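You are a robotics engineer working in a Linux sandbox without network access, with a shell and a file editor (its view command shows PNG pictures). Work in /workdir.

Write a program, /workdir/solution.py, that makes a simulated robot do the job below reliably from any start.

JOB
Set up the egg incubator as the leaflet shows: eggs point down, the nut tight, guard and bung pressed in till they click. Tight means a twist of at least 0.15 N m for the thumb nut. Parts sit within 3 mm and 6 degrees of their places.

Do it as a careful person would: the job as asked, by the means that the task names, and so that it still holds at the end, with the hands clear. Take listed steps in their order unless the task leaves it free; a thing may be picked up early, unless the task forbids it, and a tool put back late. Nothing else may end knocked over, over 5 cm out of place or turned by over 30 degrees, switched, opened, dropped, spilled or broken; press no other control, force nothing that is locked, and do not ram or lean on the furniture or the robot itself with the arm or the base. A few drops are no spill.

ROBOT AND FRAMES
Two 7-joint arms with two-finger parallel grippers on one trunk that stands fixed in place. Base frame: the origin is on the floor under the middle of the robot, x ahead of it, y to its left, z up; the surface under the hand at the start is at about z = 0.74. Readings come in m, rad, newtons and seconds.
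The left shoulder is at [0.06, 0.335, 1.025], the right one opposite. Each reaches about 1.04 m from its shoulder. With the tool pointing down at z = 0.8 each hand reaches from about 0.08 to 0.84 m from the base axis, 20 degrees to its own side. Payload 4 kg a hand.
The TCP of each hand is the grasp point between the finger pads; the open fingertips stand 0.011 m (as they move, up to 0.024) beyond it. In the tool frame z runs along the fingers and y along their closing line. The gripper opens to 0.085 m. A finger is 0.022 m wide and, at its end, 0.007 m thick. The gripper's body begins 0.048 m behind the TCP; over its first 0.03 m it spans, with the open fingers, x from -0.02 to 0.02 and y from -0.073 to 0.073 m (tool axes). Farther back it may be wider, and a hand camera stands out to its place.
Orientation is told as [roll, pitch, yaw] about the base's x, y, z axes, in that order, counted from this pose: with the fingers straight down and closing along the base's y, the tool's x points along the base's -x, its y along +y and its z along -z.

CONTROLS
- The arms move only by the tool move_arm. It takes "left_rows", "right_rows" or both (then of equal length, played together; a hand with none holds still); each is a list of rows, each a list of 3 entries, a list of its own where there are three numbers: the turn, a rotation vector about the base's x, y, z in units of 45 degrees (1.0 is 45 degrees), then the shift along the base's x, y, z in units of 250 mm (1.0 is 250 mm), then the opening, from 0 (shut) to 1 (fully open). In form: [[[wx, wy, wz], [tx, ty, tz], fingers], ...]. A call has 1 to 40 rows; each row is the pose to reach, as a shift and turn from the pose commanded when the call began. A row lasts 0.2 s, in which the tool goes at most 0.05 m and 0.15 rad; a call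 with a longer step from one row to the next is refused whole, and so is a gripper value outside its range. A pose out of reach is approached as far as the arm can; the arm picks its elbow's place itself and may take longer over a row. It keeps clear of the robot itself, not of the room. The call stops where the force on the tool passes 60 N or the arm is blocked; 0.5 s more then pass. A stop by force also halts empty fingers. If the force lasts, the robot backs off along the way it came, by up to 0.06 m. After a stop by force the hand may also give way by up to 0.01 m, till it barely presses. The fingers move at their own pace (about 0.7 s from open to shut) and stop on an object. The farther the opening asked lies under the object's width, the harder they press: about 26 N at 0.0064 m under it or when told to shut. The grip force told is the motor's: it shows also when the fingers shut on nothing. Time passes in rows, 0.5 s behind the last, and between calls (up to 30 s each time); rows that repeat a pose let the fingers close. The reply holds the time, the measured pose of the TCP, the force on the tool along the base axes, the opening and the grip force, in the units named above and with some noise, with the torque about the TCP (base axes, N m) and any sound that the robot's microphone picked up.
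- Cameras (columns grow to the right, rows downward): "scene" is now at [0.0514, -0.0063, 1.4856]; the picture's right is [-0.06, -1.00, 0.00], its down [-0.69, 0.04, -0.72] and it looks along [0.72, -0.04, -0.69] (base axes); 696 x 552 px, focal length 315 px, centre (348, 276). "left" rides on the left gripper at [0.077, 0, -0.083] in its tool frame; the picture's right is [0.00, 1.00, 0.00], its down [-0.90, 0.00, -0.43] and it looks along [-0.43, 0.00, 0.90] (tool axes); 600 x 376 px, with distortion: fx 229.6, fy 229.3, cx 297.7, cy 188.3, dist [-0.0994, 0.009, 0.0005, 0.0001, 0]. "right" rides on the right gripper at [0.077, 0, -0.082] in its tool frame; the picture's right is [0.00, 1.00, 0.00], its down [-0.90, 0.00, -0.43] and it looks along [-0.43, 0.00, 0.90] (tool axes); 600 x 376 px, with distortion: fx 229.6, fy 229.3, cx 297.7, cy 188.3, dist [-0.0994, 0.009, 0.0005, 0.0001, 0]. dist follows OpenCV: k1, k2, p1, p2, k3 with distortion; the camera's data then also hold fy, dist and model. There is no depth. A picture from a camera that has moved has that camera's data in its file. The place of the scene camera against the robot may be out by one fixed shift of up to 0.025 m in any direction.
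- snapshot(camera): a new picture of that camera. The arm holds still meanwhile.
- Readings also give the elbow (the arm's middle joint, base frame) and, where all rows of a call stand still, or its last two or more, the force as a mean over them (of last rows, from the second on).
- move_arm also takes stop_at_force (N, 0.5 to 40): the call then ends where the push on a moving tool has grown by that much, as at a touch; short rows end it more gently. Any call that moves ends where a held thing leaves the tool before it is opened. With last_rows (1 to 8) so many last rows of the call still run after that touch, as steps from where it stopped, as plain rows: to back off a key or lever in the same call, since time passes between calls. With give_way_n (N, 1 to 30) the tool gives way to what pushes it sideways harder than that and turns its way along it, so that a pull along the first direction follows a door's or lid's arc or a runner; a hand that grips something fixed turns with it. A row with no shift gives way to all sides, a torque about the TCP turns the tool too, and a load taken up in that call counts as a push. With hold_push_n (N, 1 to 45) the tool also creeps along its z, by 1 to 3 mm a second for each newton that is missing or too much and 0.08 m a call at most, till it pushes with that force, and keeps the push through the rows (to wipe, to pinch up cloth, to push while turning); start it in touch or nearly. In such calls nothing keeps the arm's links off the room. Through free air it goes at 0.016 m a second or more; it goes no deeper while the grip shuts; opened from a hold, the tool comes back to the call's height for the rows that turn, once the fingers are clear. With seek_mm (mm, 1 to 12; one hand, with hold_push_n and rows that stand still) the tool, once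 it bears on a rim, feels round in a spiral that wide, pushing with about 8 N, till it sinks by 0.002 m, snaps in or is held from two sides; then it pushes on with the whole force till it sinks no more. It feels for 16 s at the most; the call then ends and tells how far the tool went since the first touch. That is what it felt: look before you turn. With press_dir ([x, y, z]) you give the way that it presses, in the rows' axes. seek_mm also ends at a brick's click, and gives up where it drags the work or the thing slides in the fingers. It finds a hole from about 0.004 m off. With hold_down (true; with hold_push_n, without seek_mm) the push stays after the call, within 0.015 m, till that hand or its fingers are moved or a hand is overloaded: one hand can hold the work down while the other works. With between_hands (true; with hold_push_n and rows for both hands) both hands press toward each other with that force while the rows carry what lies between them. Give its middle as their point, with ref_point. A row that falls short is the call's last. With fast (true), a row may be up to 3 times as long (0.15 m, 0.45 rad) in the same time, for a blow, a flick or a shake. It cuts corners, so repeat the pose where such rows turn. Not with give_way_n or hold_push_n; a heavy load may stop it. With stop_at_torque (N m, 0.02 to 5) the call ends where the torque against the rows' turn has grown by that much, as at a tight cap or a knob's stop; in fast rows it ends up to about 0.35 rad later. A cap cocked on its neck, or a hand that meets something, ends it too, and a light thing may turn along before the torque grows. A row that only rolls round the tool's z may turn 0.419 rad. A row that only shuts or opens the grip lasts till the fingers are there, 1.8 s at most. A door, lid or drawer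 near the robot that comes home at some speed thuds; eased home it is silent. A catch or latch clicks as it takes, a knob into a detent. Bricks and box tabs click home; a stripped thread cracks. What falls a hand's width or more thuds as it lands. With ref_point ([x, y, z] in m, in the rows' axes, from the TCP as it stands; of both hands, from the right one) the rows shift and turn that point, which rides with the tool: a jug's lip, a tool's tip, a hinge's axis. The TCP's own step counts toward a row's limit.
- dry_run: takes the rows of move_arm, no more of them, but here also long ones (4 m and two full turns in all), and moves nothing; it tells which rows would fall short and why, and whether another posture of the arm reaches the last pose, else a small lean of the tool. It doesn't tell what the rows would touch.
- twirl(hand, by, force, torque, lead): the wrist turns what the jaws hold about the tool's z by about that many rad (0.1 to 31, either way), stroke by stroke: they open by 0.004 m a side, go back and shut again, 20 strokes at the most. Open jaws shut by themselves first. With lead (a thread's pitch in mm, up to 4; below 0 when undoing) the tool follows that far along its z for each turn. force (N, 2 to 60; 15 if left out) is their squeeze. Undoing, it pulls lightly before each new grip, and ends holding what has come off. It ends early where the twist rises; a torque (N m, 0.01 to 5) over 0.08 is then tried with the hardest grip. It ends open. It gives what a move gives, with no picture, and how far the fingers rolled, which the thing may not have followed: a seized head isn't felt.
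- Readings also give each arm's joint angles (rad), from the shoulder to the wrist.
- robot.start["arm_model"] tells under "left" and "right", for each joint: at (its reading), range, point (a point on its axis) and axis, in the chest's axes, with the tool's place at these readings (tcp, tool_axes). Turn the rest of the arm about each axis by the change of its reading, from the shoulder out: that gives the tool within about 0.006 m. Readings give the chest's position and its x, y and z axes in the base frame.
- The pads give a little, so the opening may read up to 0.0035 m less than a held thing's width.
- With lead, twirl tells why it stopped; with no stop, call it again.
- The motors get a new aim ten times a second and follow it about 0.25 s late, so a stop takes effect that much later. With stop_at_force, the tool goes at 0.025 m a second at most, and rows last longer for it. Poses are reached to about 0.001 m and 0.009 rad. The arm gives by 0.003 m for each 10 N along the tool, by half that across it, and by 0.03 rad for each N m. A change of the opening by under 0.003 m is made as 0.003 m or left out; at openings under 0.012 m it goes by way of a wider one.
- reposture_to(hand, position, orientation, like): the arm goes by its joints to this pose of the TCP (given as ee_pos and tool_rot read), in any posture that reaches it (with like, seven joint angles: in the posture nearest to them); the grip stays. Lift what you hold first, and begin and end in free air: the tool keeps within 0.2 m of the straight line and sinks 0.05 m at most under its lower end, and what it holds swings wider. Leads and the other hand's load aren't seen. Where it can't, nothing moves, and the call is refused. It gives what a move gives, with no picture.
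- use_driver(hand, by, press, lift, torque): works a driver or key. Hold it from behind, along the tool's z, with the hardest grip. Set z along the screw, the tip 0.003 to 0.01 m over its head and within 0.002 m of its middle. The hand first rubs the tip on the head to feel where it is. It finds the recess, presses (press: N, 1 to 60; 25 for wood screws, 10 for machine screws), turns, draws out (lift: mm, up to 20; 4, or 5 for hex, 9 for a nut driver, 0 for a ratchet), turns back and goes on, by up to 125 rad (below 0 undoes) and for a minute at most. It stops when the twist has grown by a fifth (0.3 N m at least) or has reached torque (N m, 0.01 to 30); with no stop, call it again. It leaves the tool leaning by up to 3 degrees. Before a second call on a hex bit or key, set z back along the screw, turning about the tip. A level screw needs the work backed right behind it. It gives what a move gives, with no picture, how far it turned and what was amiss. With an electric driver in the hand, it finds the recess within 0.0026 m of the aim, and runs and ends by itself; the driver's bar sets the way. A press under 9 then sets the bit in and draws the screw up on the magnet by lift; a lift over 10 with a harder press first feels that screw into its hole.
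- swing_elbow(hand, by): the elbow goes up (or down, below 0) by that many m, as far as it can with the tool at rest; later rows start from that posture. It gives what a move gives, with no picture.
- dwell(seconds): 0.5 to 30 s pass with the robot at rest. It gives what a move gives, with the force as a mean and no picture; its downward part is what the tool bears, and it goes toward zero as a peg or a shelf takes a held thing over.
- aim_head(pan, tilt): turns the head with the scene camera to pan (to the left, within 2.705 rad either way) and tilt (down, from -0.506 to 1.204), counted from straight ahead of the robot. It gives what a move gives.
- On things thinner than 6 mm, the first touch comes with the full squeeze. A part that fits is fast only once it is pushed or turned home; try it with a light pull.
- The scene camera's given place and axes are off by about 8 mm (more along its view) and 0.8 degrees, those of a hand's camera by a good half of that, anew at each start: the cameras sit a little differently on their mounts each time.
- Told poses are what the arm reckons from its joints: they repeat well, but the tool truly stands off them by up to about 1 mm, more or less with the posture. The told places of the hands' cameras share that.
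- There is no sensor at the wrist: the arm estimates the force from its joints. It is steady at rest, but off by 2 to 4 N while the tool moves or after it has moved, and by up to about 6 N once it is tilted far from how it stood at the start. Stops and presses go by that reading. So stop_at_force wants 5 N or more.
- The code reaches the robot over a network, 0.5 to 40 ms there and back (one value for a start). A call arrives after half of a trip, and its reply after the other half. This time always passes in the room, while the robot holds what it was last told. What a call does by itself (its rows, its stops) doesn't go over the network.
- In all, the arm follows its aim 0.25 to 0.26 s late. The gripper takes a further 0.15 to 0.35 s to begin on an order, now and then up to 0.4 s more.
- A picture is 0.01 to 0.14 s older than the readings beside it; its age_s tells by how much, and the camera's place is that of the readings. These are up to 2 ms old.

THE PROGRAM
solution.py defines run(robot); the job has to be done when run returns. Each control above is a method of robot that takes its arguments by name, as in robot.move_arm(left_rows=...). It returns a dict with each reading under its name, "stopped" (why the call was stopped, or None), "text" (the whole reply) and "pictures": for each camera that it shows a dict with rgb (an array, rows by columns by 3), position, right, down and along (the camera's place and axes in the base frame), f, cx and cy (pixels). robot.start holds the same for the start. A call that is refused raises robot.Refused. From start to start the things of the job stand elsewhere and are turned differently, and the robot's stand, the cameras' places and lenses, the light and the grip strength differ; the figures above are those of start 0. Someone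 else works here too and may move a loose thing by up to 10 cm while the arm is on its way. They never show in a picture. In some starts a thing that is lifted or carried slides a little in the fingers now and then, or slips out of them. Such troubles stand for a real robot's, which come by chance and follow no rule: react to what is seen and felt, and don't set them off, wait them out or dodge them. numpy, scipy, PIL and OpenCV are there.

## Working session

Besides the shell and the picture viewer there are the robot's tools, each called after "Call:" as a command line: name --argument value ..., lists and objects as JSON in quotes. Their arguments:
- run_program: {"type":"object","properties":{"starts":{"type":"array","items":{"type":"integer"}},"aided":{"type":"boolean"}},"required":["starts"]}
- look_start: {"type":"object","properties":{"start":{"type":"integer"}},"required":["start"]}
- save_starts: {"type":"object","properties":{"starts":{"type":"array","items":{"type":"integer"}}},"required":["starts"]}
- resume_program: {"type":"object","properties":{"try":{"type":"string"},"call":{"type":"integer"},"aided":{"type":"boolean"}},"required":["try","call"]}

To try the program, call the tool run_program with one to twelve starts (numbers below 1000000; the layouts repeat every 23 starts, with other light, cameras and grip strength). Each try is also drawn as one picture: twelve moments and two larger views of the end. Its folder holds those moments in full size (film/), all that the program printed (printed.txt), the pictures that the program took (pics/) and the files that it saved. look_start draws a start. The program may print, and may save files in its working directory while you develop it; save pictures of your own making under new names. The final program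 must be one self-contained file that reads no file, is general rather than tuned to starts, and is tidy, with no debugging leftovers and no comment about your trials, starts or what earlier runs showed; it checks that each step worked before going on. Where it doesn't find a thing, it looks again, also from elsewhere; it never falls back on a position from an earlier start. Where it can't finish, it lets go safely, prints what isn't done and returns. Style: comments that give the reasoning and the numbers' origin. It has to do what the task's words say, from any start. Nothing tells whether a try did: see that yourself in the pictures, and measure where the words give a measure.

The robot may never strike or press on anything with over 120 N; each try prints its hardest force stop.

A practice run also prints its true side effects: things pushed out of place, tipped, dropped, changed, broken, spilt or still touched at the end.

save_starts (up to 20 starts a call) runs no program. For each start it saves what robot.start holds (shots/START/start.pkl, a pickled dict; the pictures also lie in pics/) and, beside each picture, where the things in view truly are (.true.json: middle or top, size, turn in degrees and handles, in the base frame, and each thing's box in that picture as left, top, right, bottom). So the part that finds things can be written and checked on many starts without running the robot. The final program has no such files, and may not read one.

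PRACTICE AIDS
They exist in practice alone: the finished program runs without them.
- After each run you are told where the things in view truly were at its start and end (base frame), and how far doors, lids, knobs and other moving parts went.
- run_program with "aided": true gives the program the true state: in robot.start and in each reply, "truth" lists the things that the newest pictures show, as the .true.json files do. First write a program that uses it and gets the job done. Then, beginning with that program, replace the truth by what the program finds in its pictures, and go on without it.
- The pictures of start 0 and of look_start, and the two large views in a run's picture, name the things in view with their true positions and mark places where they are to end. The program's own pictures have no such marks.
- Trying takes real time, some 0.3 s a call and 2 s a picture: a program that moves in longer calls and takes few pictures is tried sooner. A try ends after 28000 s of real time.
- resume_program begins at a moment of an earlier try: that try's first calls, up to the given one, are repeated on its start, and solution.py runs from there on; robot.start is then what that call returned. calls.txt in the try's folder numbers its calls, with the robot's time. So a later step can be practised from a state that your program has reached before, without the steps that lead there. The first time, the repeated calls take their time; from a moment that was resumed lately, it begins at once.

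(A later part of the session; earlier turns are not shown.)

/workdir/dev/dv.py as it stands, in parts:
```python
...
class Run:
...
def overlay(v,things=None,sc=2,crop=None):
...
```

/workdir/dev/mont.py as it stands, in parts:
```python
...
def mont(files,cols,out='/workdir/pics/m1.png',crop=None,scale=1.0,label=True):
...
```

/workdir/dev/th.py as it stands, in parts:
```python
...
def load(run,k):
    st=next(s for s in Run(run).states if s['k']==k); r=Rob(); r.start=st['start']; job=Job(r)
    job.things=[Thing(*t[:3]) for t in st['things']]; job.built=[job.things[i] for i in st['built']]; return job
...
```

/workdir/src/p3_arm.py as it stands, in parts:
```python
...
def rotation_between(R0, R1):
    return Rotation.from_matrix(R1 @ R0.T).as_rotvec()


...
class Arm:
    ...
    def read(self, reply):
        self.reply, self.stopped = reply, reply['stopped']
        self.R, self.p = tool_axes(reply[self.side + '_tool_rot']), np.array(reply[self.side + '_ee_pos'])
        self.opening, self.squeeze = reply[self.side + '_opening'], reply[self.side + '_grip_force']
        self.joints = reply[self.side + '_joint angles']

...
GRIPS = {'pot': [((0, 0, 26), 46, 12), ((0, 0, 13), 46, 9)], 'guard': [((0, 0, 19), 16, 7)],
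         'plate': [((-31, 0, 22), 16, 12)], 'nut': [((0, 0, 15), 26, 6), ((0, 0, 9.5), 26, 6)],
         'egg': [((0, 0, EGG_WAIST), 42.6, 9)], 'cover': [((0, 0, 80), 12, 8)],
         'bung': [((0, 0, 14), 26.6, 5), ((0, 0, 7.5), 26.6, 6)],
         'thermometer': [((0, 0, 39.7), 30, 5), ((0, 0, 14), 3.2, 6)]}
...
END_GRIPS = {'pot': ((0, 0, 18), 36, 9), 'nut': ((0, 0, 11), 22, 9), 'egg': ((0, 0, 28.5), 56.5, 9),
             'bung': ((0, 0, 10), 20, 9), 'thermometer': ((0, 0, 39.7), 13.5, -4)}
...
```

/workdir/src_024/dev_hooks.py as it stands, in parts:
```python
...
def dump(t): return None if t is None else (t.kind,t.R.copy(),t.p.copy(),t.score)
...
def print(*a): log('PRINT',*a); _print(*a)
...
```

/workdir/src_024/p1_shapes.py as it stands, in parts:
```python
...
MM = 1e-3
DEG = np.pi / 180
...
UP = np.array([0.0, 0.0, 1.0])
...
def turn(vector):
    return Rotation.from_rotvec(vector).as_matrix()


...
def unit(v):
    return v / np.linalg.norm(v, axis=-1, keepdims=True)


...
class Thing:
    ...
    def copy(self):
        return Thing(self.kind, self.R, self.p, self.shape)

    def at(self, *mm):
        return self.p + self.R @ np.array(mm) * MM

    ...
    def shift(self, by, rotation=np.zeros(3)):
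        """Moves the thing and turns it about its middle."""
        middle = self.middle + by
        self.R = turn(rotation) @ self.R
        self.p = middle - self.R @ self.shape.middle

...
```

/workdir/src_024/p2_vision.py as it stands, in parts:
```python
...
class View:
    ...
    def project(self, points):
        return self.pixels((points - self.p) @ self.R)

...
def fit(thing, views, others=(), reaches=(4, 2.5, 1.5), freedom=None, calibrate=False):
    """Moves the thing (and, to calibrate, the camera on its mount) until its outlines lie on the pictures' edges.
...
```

View /workdir/pics/m1.png

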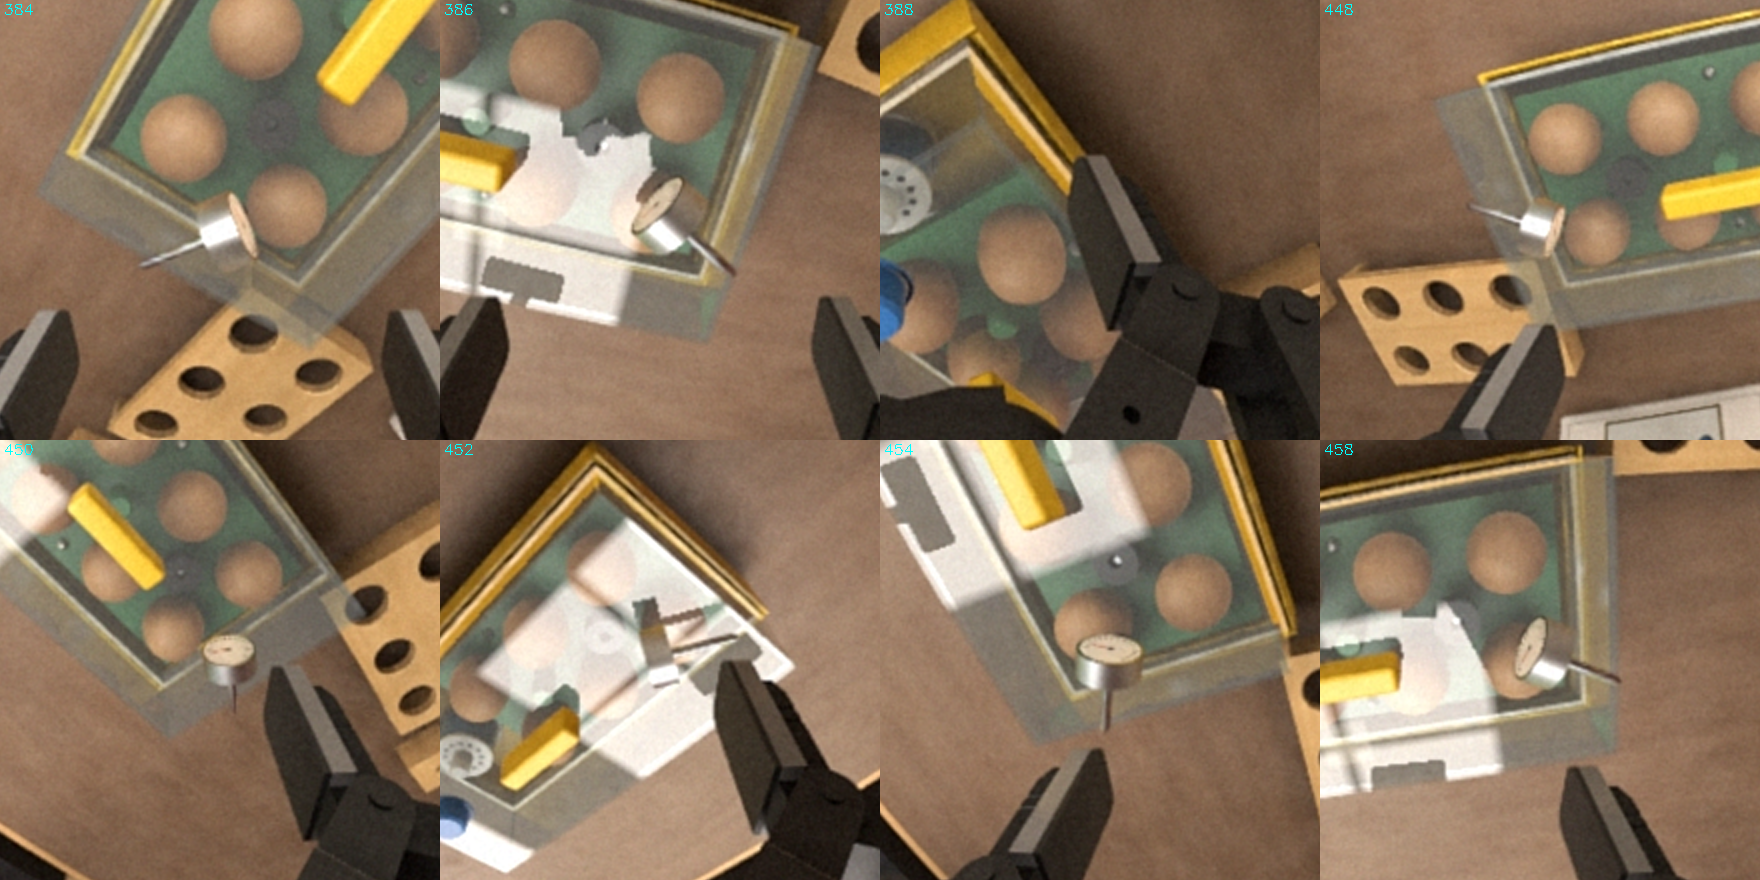

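```bash
cd /workdir && grep -n "^ 3[67][0-9]" runs/028_start122/log.txt | cut -c1-230 | head -28; cat > /tmp/t3.py <<'E'
import sys; sys.argv=['x']
exec(open('/workdir/dev/dv.py').read().split("if __name__")[0])
r=Run('028_start122'); ims=[]
for n in (361,365,371,373):
    v=r(n); ts=[t for t in v.things+([v.held] if v.held else []) if t.kind in('thermometer','cover')]
    th=[t for t in ts if t.kind=='thermometer'][0]
    u,w=v.project(th.at(0,0,20)).astype(int); h=70
    for tt in ([],ts): ims.append(overlay(v,tt,3.2,(u-h,w-h,u+h,w+h)))
mont(ims,4)
E
python3 /tmp/t3.py
```

```text
583: 360  763.5    . move_ r 17  (399.0,-621.4,980.1) (0.1,0.0,140.2) F (-0.7,-1.0,-0.6) op 0.0 23.6 q (-0.7,0.4,0.1,1.6,-0.0,1.2,0.0)   
584: 361  770.7    . move_ l 31  (503.6,-495.9,837.1) (0.0,52.4,99.6) F (-0.8,-2.4,-2.0) op 41.5 0.1 q (0.8,1.5,-1.0,0.5,0.8,0.5,0.4)   
585: 362  770.7 look left
586: 362  770.7 refit [362] thermometer:0.76(513.4,-550.1,754.5) t90.0 moved (0.0,0.8,0.0)
587: 363  771.6    . move_ l 2  (503.5,-494.8,822.8) (0.0,52.4,100.1) F (-1.8,-3.4,-1.2) op 41.5 0.1 q    
588: 364  772.6    . move_ l 2  (503.5,-494.2,812.6) (0.0,52.4,100.6) F (-0.3,-2.3,-0.7) op 41.5 0.0 q    
589: 365  775.3    . move_ l 11 {'stop_at_force': 10} (503.0,-495.3,767.0) (0.2,52.9,100.3) F (-0.3,-3.0,-1.0) op 41.5 0.0 q    
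590: 366  775.3 look left
591: 366  775.3 refit [366] thermometer:0.67(513.1,-550.5,753.7) t90.0 moved (-0.9,-0.5,-0.8)
592: 366  775.3 refit [362, 366] thermometer:0.67(513.4,-550.3,754.0) t90.0 moved (-0.8,-0.3,-0.5)
593: 367  776.7    . move_ l 1  (502.9,-495.3,767.0) (0.2,52.9,100.3) F (-0.3,-3.1,-0.9) op 30.0 18.5 q    
594: 368  778.5    . move_ l 6  (503.3,-495.4,837.3) (0.2,52.8,100.3) F (-0.3,-2.5,-2.3) op 30.0 19.3 q    
595: 369  786.5    . move_ l 35  (439.7,-76.0,931.7) (1.5,-26.4,-124.6) F (-0.2,-2.4,-0.3) op 30.0 18.7 q (0.6,0.7,0.1,1.4,-0.6,1.2,-1.2)   
596: 370  789.4    . move_ l 11  (586.8,-183.0,942.9) (1.8,-36.9,-106.1) F (0.6,-2.7,-1.3) op 30.0 19.0 q (0.6,1.0,0.1,0.8,-0.8,1.3,-1.6)   
597: 371  789.4 look left
598: 371  789.4 load thermometer:0.00(583.9,-195.5,886.9) t0.2 px 1.66 slip (0.0,0.6,-1.2) (0.0,1.4,-0.0) illus (-0.3,0.1,0.5) (0.0,-0.1,0.0) APPLIED thermometer:0.00(584.1,-194.0,885.7) t1.6
599: 371  789.4 refit [371] cover:0.88(584.3,-100.0,781.8) t0.0 moved (-0.2,0.4,0.2)
600: 372  791.2    . move_ l 6 {'stop_at_force': 12} (588.0,-182.7,920.5) (2.0,-38.4,-106.2) F (0.1,-2.6,0.6) op 30.0 18.6 q    
601: 373  791.2 look left
602: 373  791.2 load thermometer:0.00(585.1,-195.1,863.7) t0.2 px 0.17 slip (0.1,0.6,0.1) (-0.0,0.7,0.0) illus (-0.3,0.1,0.5) (0.0,-0.1,0.0) 
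603: 373  791.2 refit [371, 373] cover:0.91(584.3,-99.8,781.9) t0.0 moved (0.0,0.2,0.1)
604: 374  792.4    . move_ l 2  (587.9,-181.8,916.5) (1.5,-38.5,-105.6) F (0.7,-1.7,-0.4) op 30.0 19.0 q    
605: 375  793.4    . move_ l 2  (587.7,-183.1,913.5) (2.1,-38.4,-106.0) F (-0.4,-1.5,-0.8) op 30.0 19.5 q    
606: 376  794.3    . move_ l 2  (587.7,-181.8,909.9) (1.5,-38.5,-105.6) F (-1.0,-2.4,-0.6) op 30.0 18.9 q    
607: 377  797.2    . move_ l 31 {'stop_at_force': 5} (587.7,-181.8,896.9) (1.4,-38.5,-105.6) F (-1.6,-2.9,-0.3) op 22.7 0.0 q   stopped in row 13 (left hand): the held thing left the tool; the commanded pose is now the measured on
608: 377  797.2 lower thermometer False before (-0.0,0.5,36.2) (0.0,0.2,0.0) after (-0.0,0.5,23.2) F (-1.6,-2.9,-0.3) stop
609: 378  798.9    . move_ l 6 {'stop_at_force': 12} (587.9,-182.2,920.9) (1.5,-38.4,-105.6) F (0.1,-1.5,-1.2) op 22.7 0.2 q    
610: 378  798.9 PRINT Setback: the thermometer slipped out of the fingers.Traceback (most recent call last):
  File "/tmp/t3.py", line 5, in <module>
    v=r(n); ts=[t for t in v.things+([v.held] if v.held else []) if t.kind in('thermometer','cover')]
  File "<string>", line 17, in __call__
KeyError: 361
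```

View /workdir/pics/m1.png

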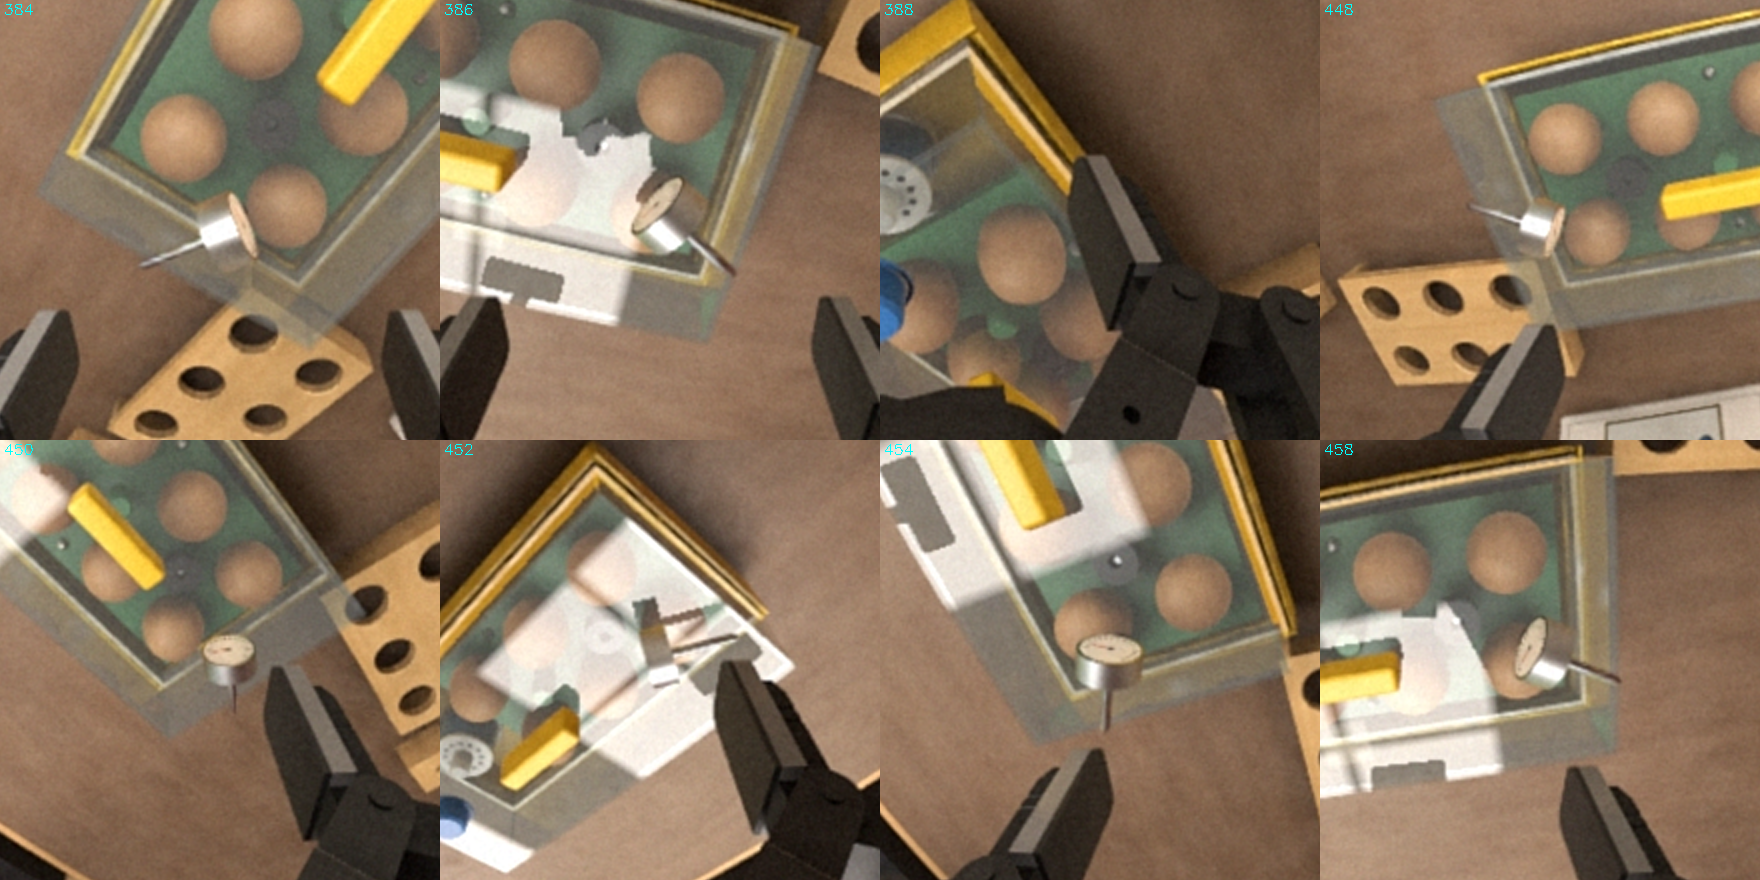

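```bash
cd /workdir && sed -i 's/(361,365,371,373)/(362,366,371,373)/' /tmp/t3.py && python3 /tmp/t3.py && echo ok
```

```text
ok
```

View /workdir/pics/m1.png

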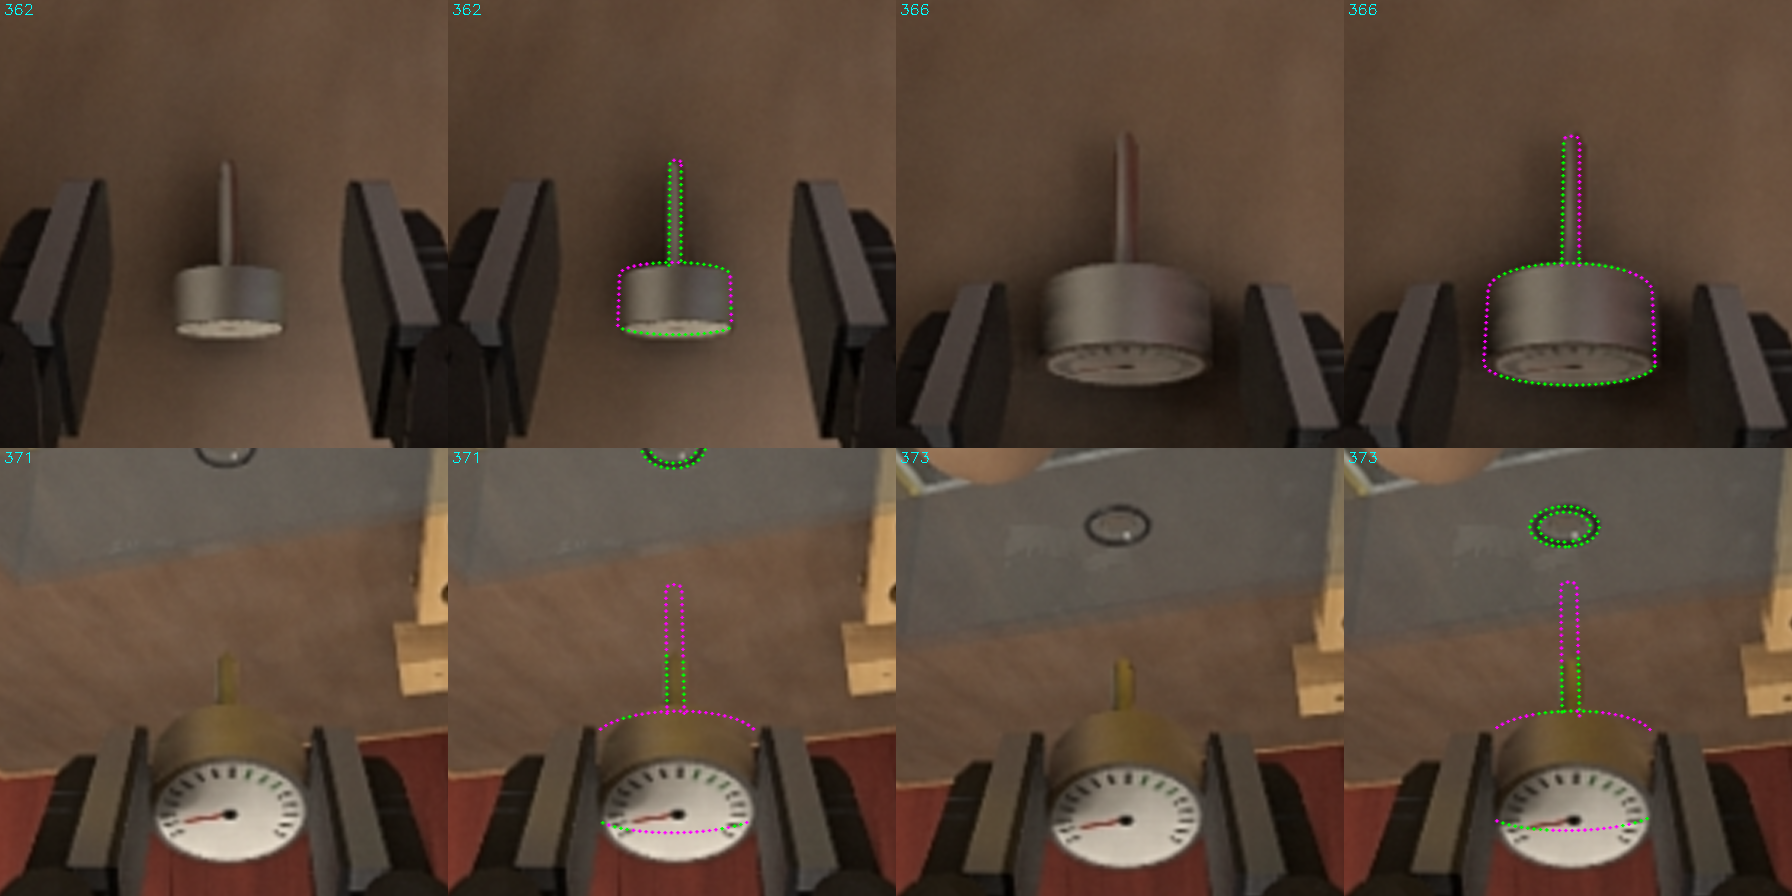

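```bash
cd /workdir && grep -n "def apparent_slip" -B4 -A26 src/p4_job.py; grep -h " load " runs/0{17,19,20,21,24,27,28}_*/log.txt | grep -c .; grep " load " runs/0{17,19,20,21,24,27,28}_*/log.txt | grep APPLIED | sed 's/runs\///; s/\/log.txt//' | awk '{print $1,$2,$5}' | sed 's/:0.00.*//' | awk '{print $NF}' | sort | uniq -c;  grep " load " runs/0{20,21,24,27,28}_*/log.txt | grep APPLIED | sed 's/runs\///; s/\/log.txt//; s/:0.00([^)]*)//g' | cut -c1-150
```

```text
275-            raise Trouble(f'the fingers did not close on the {part.kind}')
276-        self.failed.pop()
277-        arm.rise()
278-
279:    def apparent_slip(self, arm, thing, view):
280-        """The shift and turn (tool axes) by which a thing between the fingers fits one picture best."""
281-        # Its weight draws it down between the pads and swings it about them. An egg can also roll sideways,
282-        # and the plate can roll on its post.
283-        across, down = arm.R[:, 1], unit(np.cross(arm.R[:, 1], np.cross(arm.R[:, 1], UP)))
284-        shifts = np.c_[down * 4 * MM, np.cross(across, down) * 0.5 * MM, across * 0.2 * MM]
285-        turns = np.c_[np.cross(across, down) * (1.5 if thing.kind == 'egg' else 0.3), across * 1.5,
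286-                      thing.R[:, 2] * (2.3 if thing.kind == 'plate' else 0.3)] * DEG
287-        lever = thing.middle - (thing.p + thing.R @ arm.grasp)
288-        freedom = np.block([[shifts, np.cross(turns.T, lever).T], [np.zeros((3, 3)), turns]])
289-        others, held, poses = [t for t in self.things if t is not thing], view.held, []
290-        view.held = None
291-        for slid in (0, 5 * MM, 10 * MM):
292-            poses.append(thing.copy())
293-            poses[-1].shift(slid * down)
294-            if fit(poses[-1], [view], others, (6, 4, 2.5, 1.5), freedom) > 0.75:
295-                break
296-        view.held = held
297-        best = max(poses, key=lambda t: t.score - 0.05 * poses.index(t))
298-        return np.array([best.middle - thing.middle, rotation_between(thing.R, best.R)]) @ arm.R
299-
300-    def look_at_load(self, arm):
301-        """Takes a picture, and measures in it whether the load has slid or turned between the fingers.
302-
303-        One picture tells depth and tilt badly, but it errs alike each time: its error at the grasp is taken off.
304-        """
305-        arm.check_load()
889
      3 bung
     10 cover
     20 egg
      5 guard
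      2 nut
      8 plate
      3 pot
     23 thermometer
020_start100: 252  644.9 load egg t0.2 px 1.08 slip (-0.0,-0.7,0.2) (-0.4,-0.4,-0.1) illus (-0.0,0.1,-0.0) (0.1,0.0,-0.1) APPLIED egg t0.5
020_start100: 412  905.9 load thermometer t0.4 px 1.09 slip (0.1,0.8,-0.2) (0.3,0.2,-0.4) illus (0.1,0.1,-0.2) (-0.0,-0.4,-0.0) APPLIED thermometer t0
020_start101:  52  108.9 load pot t0.0 px 0.92 slip (-1.0,-0.5,-1.6) (-0.0,0.5,-0.0) illus (-0.0,-0.1,-0.0) (0.0,-0.3,0.0) APPLIED pot t0.5
020_start101: 100  179.3 load plate t0.4 px 2.49 slip (-0.1,0.5,-2.5) (0.1,0.1,0.2) illus (0.1,0.1,0.0) (0.1,-0.1,0.0) APPLIED plate t0.5
020_start101: 234  583.8 load egg t0.3 px 1.28 slip (0.1,0.1,1.7) (2.1,0.1,0.3) illus (-0.1,0.0,0.1) (-0.2,0.2,-0.0) APPLIED egg t2.4
020_start101: 256  615.2 load egg t0.3 px 1.26 slip (-0.0,-0.0,-1.4) (1.6,0.0,-0.0) illus (0.0,0.1,-0.0) (0.3,0.1,0.0) APPLIED egg t1.9
020_start101: 321  711.3 load egg t0.1 px 2.08 slip (0.3,0.0,-2.4) (0.4,0.2,0.1) illus (0.0,0.1,-0.1) (-0.0,-0.1,-0.0) APPLIED egg t0.4
020_start101: 441  897.8 load thermometer t0.2 px 1.45 slip (-0.1,0.3,1.1) (0.0,-0.9,-0.1) illus (1.0,0.1,0.6) (0.0,1.2,0.0) APPLIED thermometer t1.1
020_start102: 115  196.3 load nut t0.2 px 1.32 slip (0.1,0.2,-1.4) (0.0,-0.6,0.0) illus (-0.5,0.0,0.4) (-0.0,0.2,-0.0) APPLIED nut t0.7
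020_start103:  46   90.0 load pot t0.1 px 1.41 slip (-0.4,0.1,-0.8) (0.0,-1.0,-0.0) illus (-0.2,-0.0,0.1) (0.0,-0.2,0.0) APPLIED pot t1.0
020_start103: 277  603.0 load egg t0.2 px 1.79 slip (0.6,-0.3,-1.3) (0.9,-0.6,0.2) illus (-0.1,0.1,0.1) (-0.3,0.8,-0.1) APPLIED egg t0.9
020_start103: 298  636.2 load cover t0.1 px 3.00 slip (0.4,-0.0,-2.8) (-0.2,0.1,0.4) illus (-0.1,-0.0,-0.1) (0.0,-0.0,0.0) APPLIED cover t0.3
020_start103: 362  741.3 load thermometer t0.2 px 0.91 slip (-0.3,0.0,-0.6) (-0.1,-0.1,0.2) illus (-0.1,0.0,-0.2) (-0.0,-0.7,-0.0) APPLIED thermometer
020_start104: 253  569.2 load egg t0.1 px 0.82 slip (-0.4,0.5,0.1) (0.2,-0.7,0.1) illus (0.0,0.0,0.1) (0.1,0.9,0.1) APPLIED egg t0.7
020_start104: 276  601.3 load egg t0.3 px 0.86 slip (0.1,-0.2,-0.8) (0.5,-0.5,0.1) illus (-0.0,0.0,0.1) (-0.1,0.8,-0.0) APPLIED egg t0.8
020_start105: 230  554.6 load egg t0.3 px 1.91 slip (0.6,0.5,-1.4) (0.9,-0.1,0.2) illus (-0.0,0.0,0.1) (-0.1,0.5,-0.0) APPLIED egg t0.8
020_start105: 281  631.6 load cover t0.1 px 1.14 slip (-0.1,0.2,0.1) (0.2,0.3,-0.4) illus (0.0,0.1,-0.1) (-0.0,-0.1,-0.1) APPLIED cover t0.3
020_start105: 422  856.7 load cover t0.1 px 5.45 slip (0.1,-0.2,-5.4) (-0.2,-0.0,-0.2) illus (-0.0,0.1,-0.2) (-0.1,-0.1,-0.0) APPLIED cover t0.1
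021_start105: 329  716.9 load thermometer t89.7 px 1.13 slip (-0.4,0.2,1.9) (0.0,1.8,0.0) illus (-0.1,0.1,0.1) (0.0,0.1,0.0) APPLIED thermometer t88.0
024_start106: 363  791.2 load thermometer t0.2 px 1.11 slip (-0.3,1.1,-3.6) (-0.0,-0.6,-0.0) illus (0.1,-0.0,-0.1) (0.0,1.2,-0.0) APPLIED thermometer 
024_start107:  49  100.2 load pot t0.2 px 1.22 slip (-0.3,0.5,0.5) (-0.1,0.7,-0.0) illus (-0.4,0.0,0.3) (-0.0,-0.6,-0.0) APPLIED pot t0.7
024_start107:  70  126.3 load guard t0.3 px 0.92 slip (0.6,-0.8,0.4) (0.0,-0.0,0.0) illus (-0.1,0.1,0.1) (0.0,0.1,0.0) APPLIED guard t0.2
024_start107: 337  715.9 load thermometer t90.5 px 1.39 slip (-0.1,0.2,-2.0) (0.0,-0.1,0.0) illus (-0.1,0.1,0.0) (0.0,0.0,-0.0) APPLIED thermometer t9
024_start107: 354  757.9 load thermometer t0.4 px 0.99 slip (-0.1,0.4,-0.8) (0.2,0.5,-0.2) illus (-0.3,-0.2,0.3) (-0.0,-0.2,-0.0) APPLIED thermometer 
024_start109:  71  136.6 load guard t0.3 px 1.04 slip (0.2,0.4,0.7) (0.1,-0.2,-0.0) illus (-0.0,-0.1,-0.0) (0.0,0.2,-0.0) APPLIED guard t0.2
024_start109:  73  139.6 load guard t0.5 px 0.93 slip (0.3,-0.8,0.3) (0.1,-1.1,-0.0) illus (-0.0,-0.1,-0.0) (0.0,0.2,-0.0) APPLIED guard t1.5
024_start109: 276  643.2 load cover t0.2 px 5.68 slip (0.3,-0.2,-6.3) (-0.1,-0.2,0.2) illus (0.0,-0.0,-0.0) (-0.0,0.1,0.0) APPLIED cover t0.3
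024_start109: 395  822.1 load thermometer t0.2 px 3.87 slip (0.2,0.3,-5.2) (0.0,-0.0,0.0) illus (-1.0,0.0,1.0) (-0.0,-0.4,-0.0) APPLIED thermometer t0
024_start110:  98  170.1 load plate t0.2 px 4.82 slip (-0.0,-0.0,-3.7) (0.1,-2.1,0.1) illus (-0.1,-0.0,0.1) (-0.3,0.1,-0.0) APPLIED plate t2.4
024_start110: 273  619.5 load cover t0.1 px 1.80 slip (0.2,-0.3,-2.7) (0.0,0.4,-0.2) illus (0.2,0.1,-0.3) (-0.1,-0.2,0.1) APPLIED cover t0.5
024_start110: 336  725.9 load thermometer t0.2 px 2.51 slip (-0.5,1.0,-2.4) (-0.0,-1.0,0.0) illus (0.7,0.1,-1.0) (0.0,0.6,0.0) APPLIED thermometer t1.
024_start111:  72  134.5 load guard t0.3 px 1.66 slip (0.6,0.4,-0.3) (-0.1,-2.8,0.0) illus (0.1,0.1,-0.1) (0.0,0.5,0.0) APPLIED guard t3.0
024_start111: 175  471.6 load egg t0.6 px 1.14 slip (-0.1,0.1,-1.0) (2.0,-0.3,0.0) illus (-0.1,0.1,0.1) (0.0,0.1,-0.0) APPLIED egg t1.8
024_start111: 199  511.2 load egg t0.2 px 0.85 slip (0.6,-0.1,-0.2) (-0.1,1.4,0.0) illus (0.0,0.0,0.0) (0.2,-0.1,-0.0) APPLIED egg t1.2
024_start111: 291  659.2 load cover t0.2 px 0.87 slip (-0.3,-0.0,0.0) (0.1,0.1,-0.3) illus (0.0,0.0,-0.1) (-0.1,0.0,-0.0) APPLIED cover t0.4
027_start112:  98  180.5 load plate t0.2 px 0.85 slip (0.4,0.1,-0.4) (-0.4,0.1,-0.6) illus (-0.0,0.1,0.0) (0.0,-0.1,0.0) APPLIED plate t0.5
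027_start112: 338  728.5 load thermometer t0.3 px 1.27 slip (-0.0,0.5,0.9) (-0.1,-1.0,0.0) illus (1.0,0.0,0.2) (0.0,1.2,0.0) APPLIED thermometer t1.2
027_start113: 324  692.6 load thermometer t0.1 px 1.32 slip (-0.2,0.8,0.3) (-0.0,1.6,-0.0) illus (0.2,0.1,-0.2) (0.0,-0.3,-0.0) APPLIED thermometer t1
027_start114: 294  636.4 load egg t0.4 px 0.89 slip (-0.2,-0.6,0.3) (0.3,-0.1,0.4) illus (-0.2,-0.1,0.1) (0.1,0.2,-0.1) APPLIED egg t0.3
027_start114: 379  783.6 load thermometer t0.4 px 1.67 slip (-0.0,0.1,-1.2) (0.0,-3.7,-0.0) illus (0.1,0.0,-0.3) (0.0,0.1,0.0) APPLIED thermometer t4.
027_start115:  99  168.2 load plate t0.2 px 0.82 slip (0.3,0.2,-0.6) (-0.1,0.5,-0.1) illus (-0.3,0.1,0.1) (-0.2,-0.3,-0.0) APPLIED plate t0.7
027_start115: 101  170.7 load plate t0.3 px 3.46 slip (0.2,0.0,-3.6) (0.1,-0.3,-0.5) illus (-0.3,0.1,0.1) (-0.2,-0.3,-0.0) APPLIED plate t0.1
027_start115: 277  619.3 load cover t0.3 px 1.41 slip (0.3,0.2,0.1) (-0.0,-0.0,0.4) illus (0.1,-0.0,-0.0) (-0.1,0.1,-0.0) APPLIED cover t0.3
027_start117: 346  744.1 load thermometer t0.3 px 1.44 slip (-0.1,0.3,1.1) (-0.0,-0.9,-0.0) illus (0.9,0.0,0.4) (0.0,1.2,0.0) APPLIED thermometer t0.9
028_start118: 183  484.1 load egg t0.2 px 1.00 slip (-0.1,0.5,0.7) (0.1,-0.9,0.0) illus (-0.2,0.0,0.1) (-0.1,0.2,-0.0) APPLIED egg t0.8
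028_start118: 263  601.6 load egg t0.3 px 0.82 slip (0.6,0.5,0.3) (0.0,0.2,0.0) illus (-0.1,0.0,0.1) (0.1,-0.0,0.0) APPLIED egg t0.5
028_start119: 380  789.6 load thermometer t0.1 px 1.88 slip (-0.3,1.1,0.6) (-0.0,0.8,-0.0) illus (-0.4,0.0,-0.0) (0.0,1.2,-0.0) APPLIED thermometer t0
028_start120:  98  168.4 load plate t0.3 px 8.32 slip (-0.3,0.4,-5.4) (0.1,-4.1,0.2) illus (-0.1,0.0,0.2) (-0.2,0.1,-0.1) APPLIED plate t4.1
028_start121:  97  163.4 load plate t0.4 px 3.20 slip (0.5,0.3,-2.8) (-0.4,-0.0,-0.9) illus (0.0,0.1,-0.0) (0.2,-0.0,-0.0) APPLIED plate t0.6
028_start121: 280  636.2 load cover t0.3 px 0.82 slip (-0.0,0.0,-0.2) (0.0,0.1,0.3) illus (-0.1,-0.1,-0.2) (-0.0,-0.1,0.0) APPLIED cover t0.4
028_start121: 328  708.5 load thermometer t0.4 px 0.84 slip (-0.3,-0.2,-0.6) (-0.3,1.9,0.4) illus (-0.1,0.0,-0.1) (0.0,-0.5,0.0) APPLIED thermometer t
028_start121: 330  710.4 load thermometer t0.1 px 0.82 slip (-0.4,-0.2,-0.1) (-0.2,0.9,0.3) illus (-0.1,0.0,-0.1) (0.0,-0.5,0.0) APPLIED thermometer t
028_start122: 111  194.8 load plate t0.1 px 1.16 slip (-0.1,-0.1,-0.7) (0.1,2.1,0.3) illus (-0.1,0.2,0.1) (-0.1,-0.5,-0.1) APPLIED plate t2.2
028_start122: 276  631.4 load egg t0.0 px 1.46 slip (0.4,0.9,-0.1) (-0.2,-0.2,0.0) illus (-0.1,-0.0,0.1) (0.1,0.2,-0.1) APPLIED egg t0.3
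028_start122: 321  698.3 load cover t0.3 px 4.42 slip (0.1,0.1,-6.4) (0.1,-0.1,-0.2) illus (-0.2,0.3,-0.4) (-0.2,0.0,-0.0) APPLIED cover t0.2
028_start122: 371  789.4 load thermometer t0.2 px 1.66 slip (0.0,0.6,-1.2) (0.0,1.4,-0.0) illus (-0.3,0.1,0.5) (0.0,-0.1,0.0) APPLIED thermometer t1.6
028_start122: 468 1045.0 load thermometer t89.8 px 2.40 slip (0.1,0.0,-2.4) (-0.0,0.7,0.0) illus (-0.2,-0.0,0.2) (0.0,-0.4,-0.0) APPLIED thermometer t
028_start123: 211  547.0 load egg t0.2 px 1.90 slip (0.2,-0.4,-1.5) (-2.1,-0.2,1.6) illus (0.1,-0.1,-0.1) (-0.0,-0.0,-0.0) APPLIED egg t2.8
028_start123: 340  752.0 load bung t0.2 px 1.43 slip (-0.0,0.1,-2.2) (0.0,0.3,0.0) illus (0.2,0.0,-0.2) (-0.0,-0.1,-0.0) APPLIED bung t0.4
```

```bash
cd /workdir && cat > dev/slipbench.py <<'E'
import sys,re; A=sys.argv[1:]; sys.argv=['x']
exec(open('/workdir/dev/dv.py').read().split("if __name__")[0])
def cases(globs):
    for d in sorted(sum([glob.glob(f'/workdir/runs/{g}/dev.pkl') for g in globs],[])):
        name=d.split('/')[3]
        try: r=Run(name)
        except Exception: continue
        for l in open(d[:-7]+'log.txt'):
            m=re.match(r'\s*(\d+) +[\d.]+ load (\w+)',l)
            if not m or int(m[1]) not in r.meta: continue
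            v=r(int(m[1])); t=v.held
            if t is None: continue
            opts=GRIPS[t.kind]+([END_GRIPS[t.kind]] if t.kind in END_GRIPS else [])
            op=r.meta[v.n]['opening']
            g=min(opts,key=lambda o:abs(o[1]*MM-op)+np.linalg.norm(((t.at(*o[0])-v.tp)@v.tR)[:2]))
            yield name,v,t,np.array(g[0])*MM
            r.c.clear()
def fits(v,thing,grasp,starts):
    R=v.tR; across,down=R[:,1],unit(np.cross(R[:,1],np.cross(R[:,1],UP)))
    shifts=np.c_[down*4*MM,np.cross(across,down)*.5*MM,across*.2*MM]
    turns=np.c_[np.cross(across,down)*(1.5 if thing.kind=='egg' else .3),across*1.5,thing.R[:,2]*(2.3 if thing.kind=='plate' else .3)]*DEG
    lever=thing.middle-(thing.p+thing.R@grasp)
    fr=np.block([[shifts,np.cross(turns.T,lever).T],[np.zeros((3,3)),turns]])
    held,v.held=v.held,None; out=[]
    for slid,sw in starts:
        t=thing.copy(); w=across*sw*DEG; t.shift(slid*MM*down+turn(w)@lever-lever,w)
        fit(t,[v],v.things,(6,4,2.5,1.5),fr); out.append(t)
    v.held=held
    return out
if __name__=='__main__':
    res=[]
    for name,v,t,g in cases(A):
        st=[(0,0),(5,0),(10,0)]+[(0,s*a) for a in(8,16,24,32,40) for s in(1,-1)]
        o=fits(v,t,g,st[:1])
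        if o[0].score<=0.75: o+=fits(v,t,g,st[1:])
        res.append((name,v.n,t.kind,[(x.score,x.evidence,x.seen,*(rotation_between(t.R,x.R)@v.tR/DEG),*((x.middle-t.middle)@v.tR/MM)) for x in o]))
    pickle.dump(res,open(f'/tmp/slip_{A[0][:3]}.pkl','wb'))
E
(timeout 560 python3 dev/slipbench.py '017*' '019*' '020*' '021*' & timeout 560 python3 dev/slipbench.py '024*' '027*' '028*'; wait); cat > /tmp/t4.py <<'E'
import pickle,numpy as np,collections
res=pickle.load(open('/tmp/slip_017.pkl','rb'))+pickle.load(open('/tmp/slip_024.pkl','rb'))
S=collections.defaultdict(list)
for name,n,kind,o in res:
    o=np.array(o); k=np.argmax(o[:3,0]-0.05*np.arange(len(o[:3]))); S[kind].append(o[k,0])
    if len(o)>3:
        j=3+np.argmax(o[3:,0])
        if o[j,0]>o[k,0]+0.05 and abs(o[j,4]-o[k,4])>2: print(name,n,kind,f'base {o[k,0]:.2f} ev {o[k,1]:.0f} rot {o[k,4]:.1f} | swung {o[j,0]:.2f} ev {o[j,1]:.0f} rot {o[j,4]:.1f} shift {o[j,6:].round(1)}')
for k,v in S.items(): print(k,len(v),np.percentile(v,[0,2,10,50]).round(2))
E
python3 /tmp/t4.py
```

```text
017_start12 462 bung base 0.68 ev 23 rot 1.0 | swung 0.74 ev 27 rot 24.6 shift [1.2 0.2 2.4]
017_start12 464 bung base 0.71 ev 26 rot 1.0 | swung 0.84 ev 35 rot 8.0 shift [1.  0.1 0.3]
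017_start22 234 egg base 0.43 ev 8 rot -1.0 | swung 0.50 ev 14 rot -7.2 shift [-0.2 -0.   0.1]
017_start22 525 bung base 0.73 ev 27 rot 0.4 | swung 0.79 ev 33 rot 8.1 shift [ 0.  -0.1 -0.1]
017_start27 537 thermometer base 0.61 ev 21 rot 1.5 | swung 0.82 ev 38 rot 14.6 shift [1.2 0.1 0.8]
017_start27 539 thermometer base 0.66 ev 24 rot 1.0 | swung 0.85 ev 40 rot 9.3 shift [0.2 0.1 0.1]
017_start38 647 bung base 0.54 ev 15 rot 0.3 | swung 0.59 ev 19 rot 8.1 shift [ 0.8  0.  -1.5]
017_start38 649 bung base 0.57 ev 17 rot 0.5 | swung 0.63 ev 22 rot 8.0 shift [ 0.8  0.  -1.5]
019_start8 162 bung base 0.75 ev 30 rot 0.5 | swung 0.82 ev 31 rot -7.1 shift [ 0.  -0.1  0.1]
019_start8 235 thermometer base 0.71 ev 26 rot -1.4 | swung 0.84 ev 34 rot -7.3 shift [-2.2 -0.   3.9]
020_start103 362 thermometer base 0.60 ev 30 rot -0.8 | swung 0.68 ev 38 rot -3.4 shift [-0.1  0.3  0. ]
020_start103 364 thermometer base 0.63 ev 34 rot 0.3 | swung 0.77 ev 47 rot -3.5 shift [-0.5  0.3 -0.3]
020_start104 255 egg base 0.73 ev 38 rot 0.6 | swung 0.81 ev 44 rot 8.1 shift [-0.1  0.1  1.2]
020_start104 318 bung base 0.60 ev 20 rot 0.4 | swung 0.68 ev 23 rot -7.2 shift [-0.1  0.1  0.4]
020_start104 320 bung base 0.52 ev 15 rot 0.6 | swung 0.58 ev 17 rot -7.3 shift [-0.1  0.1  0.5]
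024_start106 76 guard base 0.66 ev 37 rot -0.4 | swung 0.73 ev 43 rot -3.8 shift [ 0.2 -0.   0.9]
024_start107 311 bung base 0.71 ev 29 rot 1.2 | swung 0.80 ev 36 rot 8.3 shift [-0.5  0.1  0.6]
024_start109 297 bung base 0.64 ev 20 rot -0.0 | swung 0.74 ev 27 rot -14.9 shift [-2.3  0.1  0.5]
024_start109 299 bung base 0.62 ev 18 rot 0.1 | swung 0.72 ev 25 rot -16.9 shift [-2.3  0.   0.1]
024_start109 333 bung base 0.72 ev 24 rot -0.7 | swung 0.78 ev 28 rot -7.9 shift [-0.5 -0.   0.3]
024_start109 335 bung base 0.70 ev 23 rot -0.6 | swung 0.79 ev 29 rot -8.1 shift [-0.6 -0.   0.3]
024_start109 395 thermometer base 0.50 ev 11 rot -0.4 | swung 0.55 ev 15 rot -9.1 shift [-1.2 -0.1  6.2]
024_start109 397 thermometer base 0.43 ev 7 rot -0.6 | swung 0.56 ev 16 rot -32.0 shift [-0.4 -0.  -2.1]
024_start109 403 thermometer base 0.44 ev 7 rot -0.6 | swung 0.60 ev 18 rot -16.6 shift [-0.7 -0.1  0.5]
027_start113 324 thermometer base 0.61 ev 21 rot 1.3 | swung 0.83 ev 37 rot 14.6 shift [1.7 0.1 0.3]
027_start113 326 thermometer base 0.64 ev 23 rot 1.2 | swung 0.84 ev 37 rot 15.2 shift [0.5 0.1 0.8]
027_start116 315 bung base 0.65 ev 24 rot -0.8 | swung 0.76 ev 31 rot -7.9 shift [-0.8 -0.1  1.1]
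027_start116 317 bung base 0.67 ev 25 rot -0.9 | swung 0.80 ev 34 rot -8.1 shift [-0.8 -0.1  1. ]
028_start118 307 bung base 0.60 ev 20 rot 0.8 | swung 0.65 ev 22 rot -7.9 shift [-0.6 -0.2  0.9]
028_start119 380 thermometer base 0.66 ev 26 rot 2.0 | swung 0.84 ev 41 rot 14.7 shift [1.4 0.  0.8]
028_start119 382 thermometer base 0.71 ev 30 rot 1.4 | swung 0.88 ev 44 rot 7.7 shift [-0.3  0.   0.1]
028_start122 371 thermometer base 0.36 ev 3 rot 1.2 | swung 0.50 ev 15 rot -15.9 shift [-1.1 -0.  -1.3]
028_start122 373 thermometer base 0.37 ev 4 rot 0.6 | swung 0.50 ev 15 rot -16.4 shift [-1.9  0.  -2.3]
028_start122 468 thermometer base 0.74 ev 32 rot 0.3 | swung 0.80 ev 31 rot 39.8 shift [0.1 0.1 0.9]
pot 60 [0.56 0.59 0.74 0.78]
guard 60 [0.5  0.51 0.56 0.66]
plate 66 [0.62 0.66 0.67 0.72]
nut 61 [0.51 0.59 0.65 0.83]
egg 404 [0.43 0.58 0.72 0.79]
cover 76 [0.48 0.51 0.53 0.61]
bung 75 [0.52 0.53 0.57 0.71]
thermometer 87 [0.36 0.38 0.53 0.66]
```

```bash
cd /workdir && cat > /tmp/t5.py <<'E'
import sys; sys.argv=['x']; __name__='m'
exec(open('/workdir/dev/slipbench.py').read())
want={('027_start113',324):16,('028_start119',380):16,('024_start109',397):-32,('028_start122',371):-24,('020_start103',364):-8,('027_start114',379):-8}
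ims=[]
for name,v,t,g in cases(sorted({k[0] for k in want})):
    if (name,v.n) not in want: continue
    o=fits(v,t,g,[(0,0),(0,want[name,v.n])]); v.held=None
    u,w=v.project(t.at(0,0,28)).astype(int); h=52
    for tt in ([],o[:1],o[1:]): ims.append(overlay(v,tt,2.8,(u-h,w-h,u+h,w+h)))
mont(ims,6)
E
python3 /tmp/t5.py && echo ok
```

```text
ok
```

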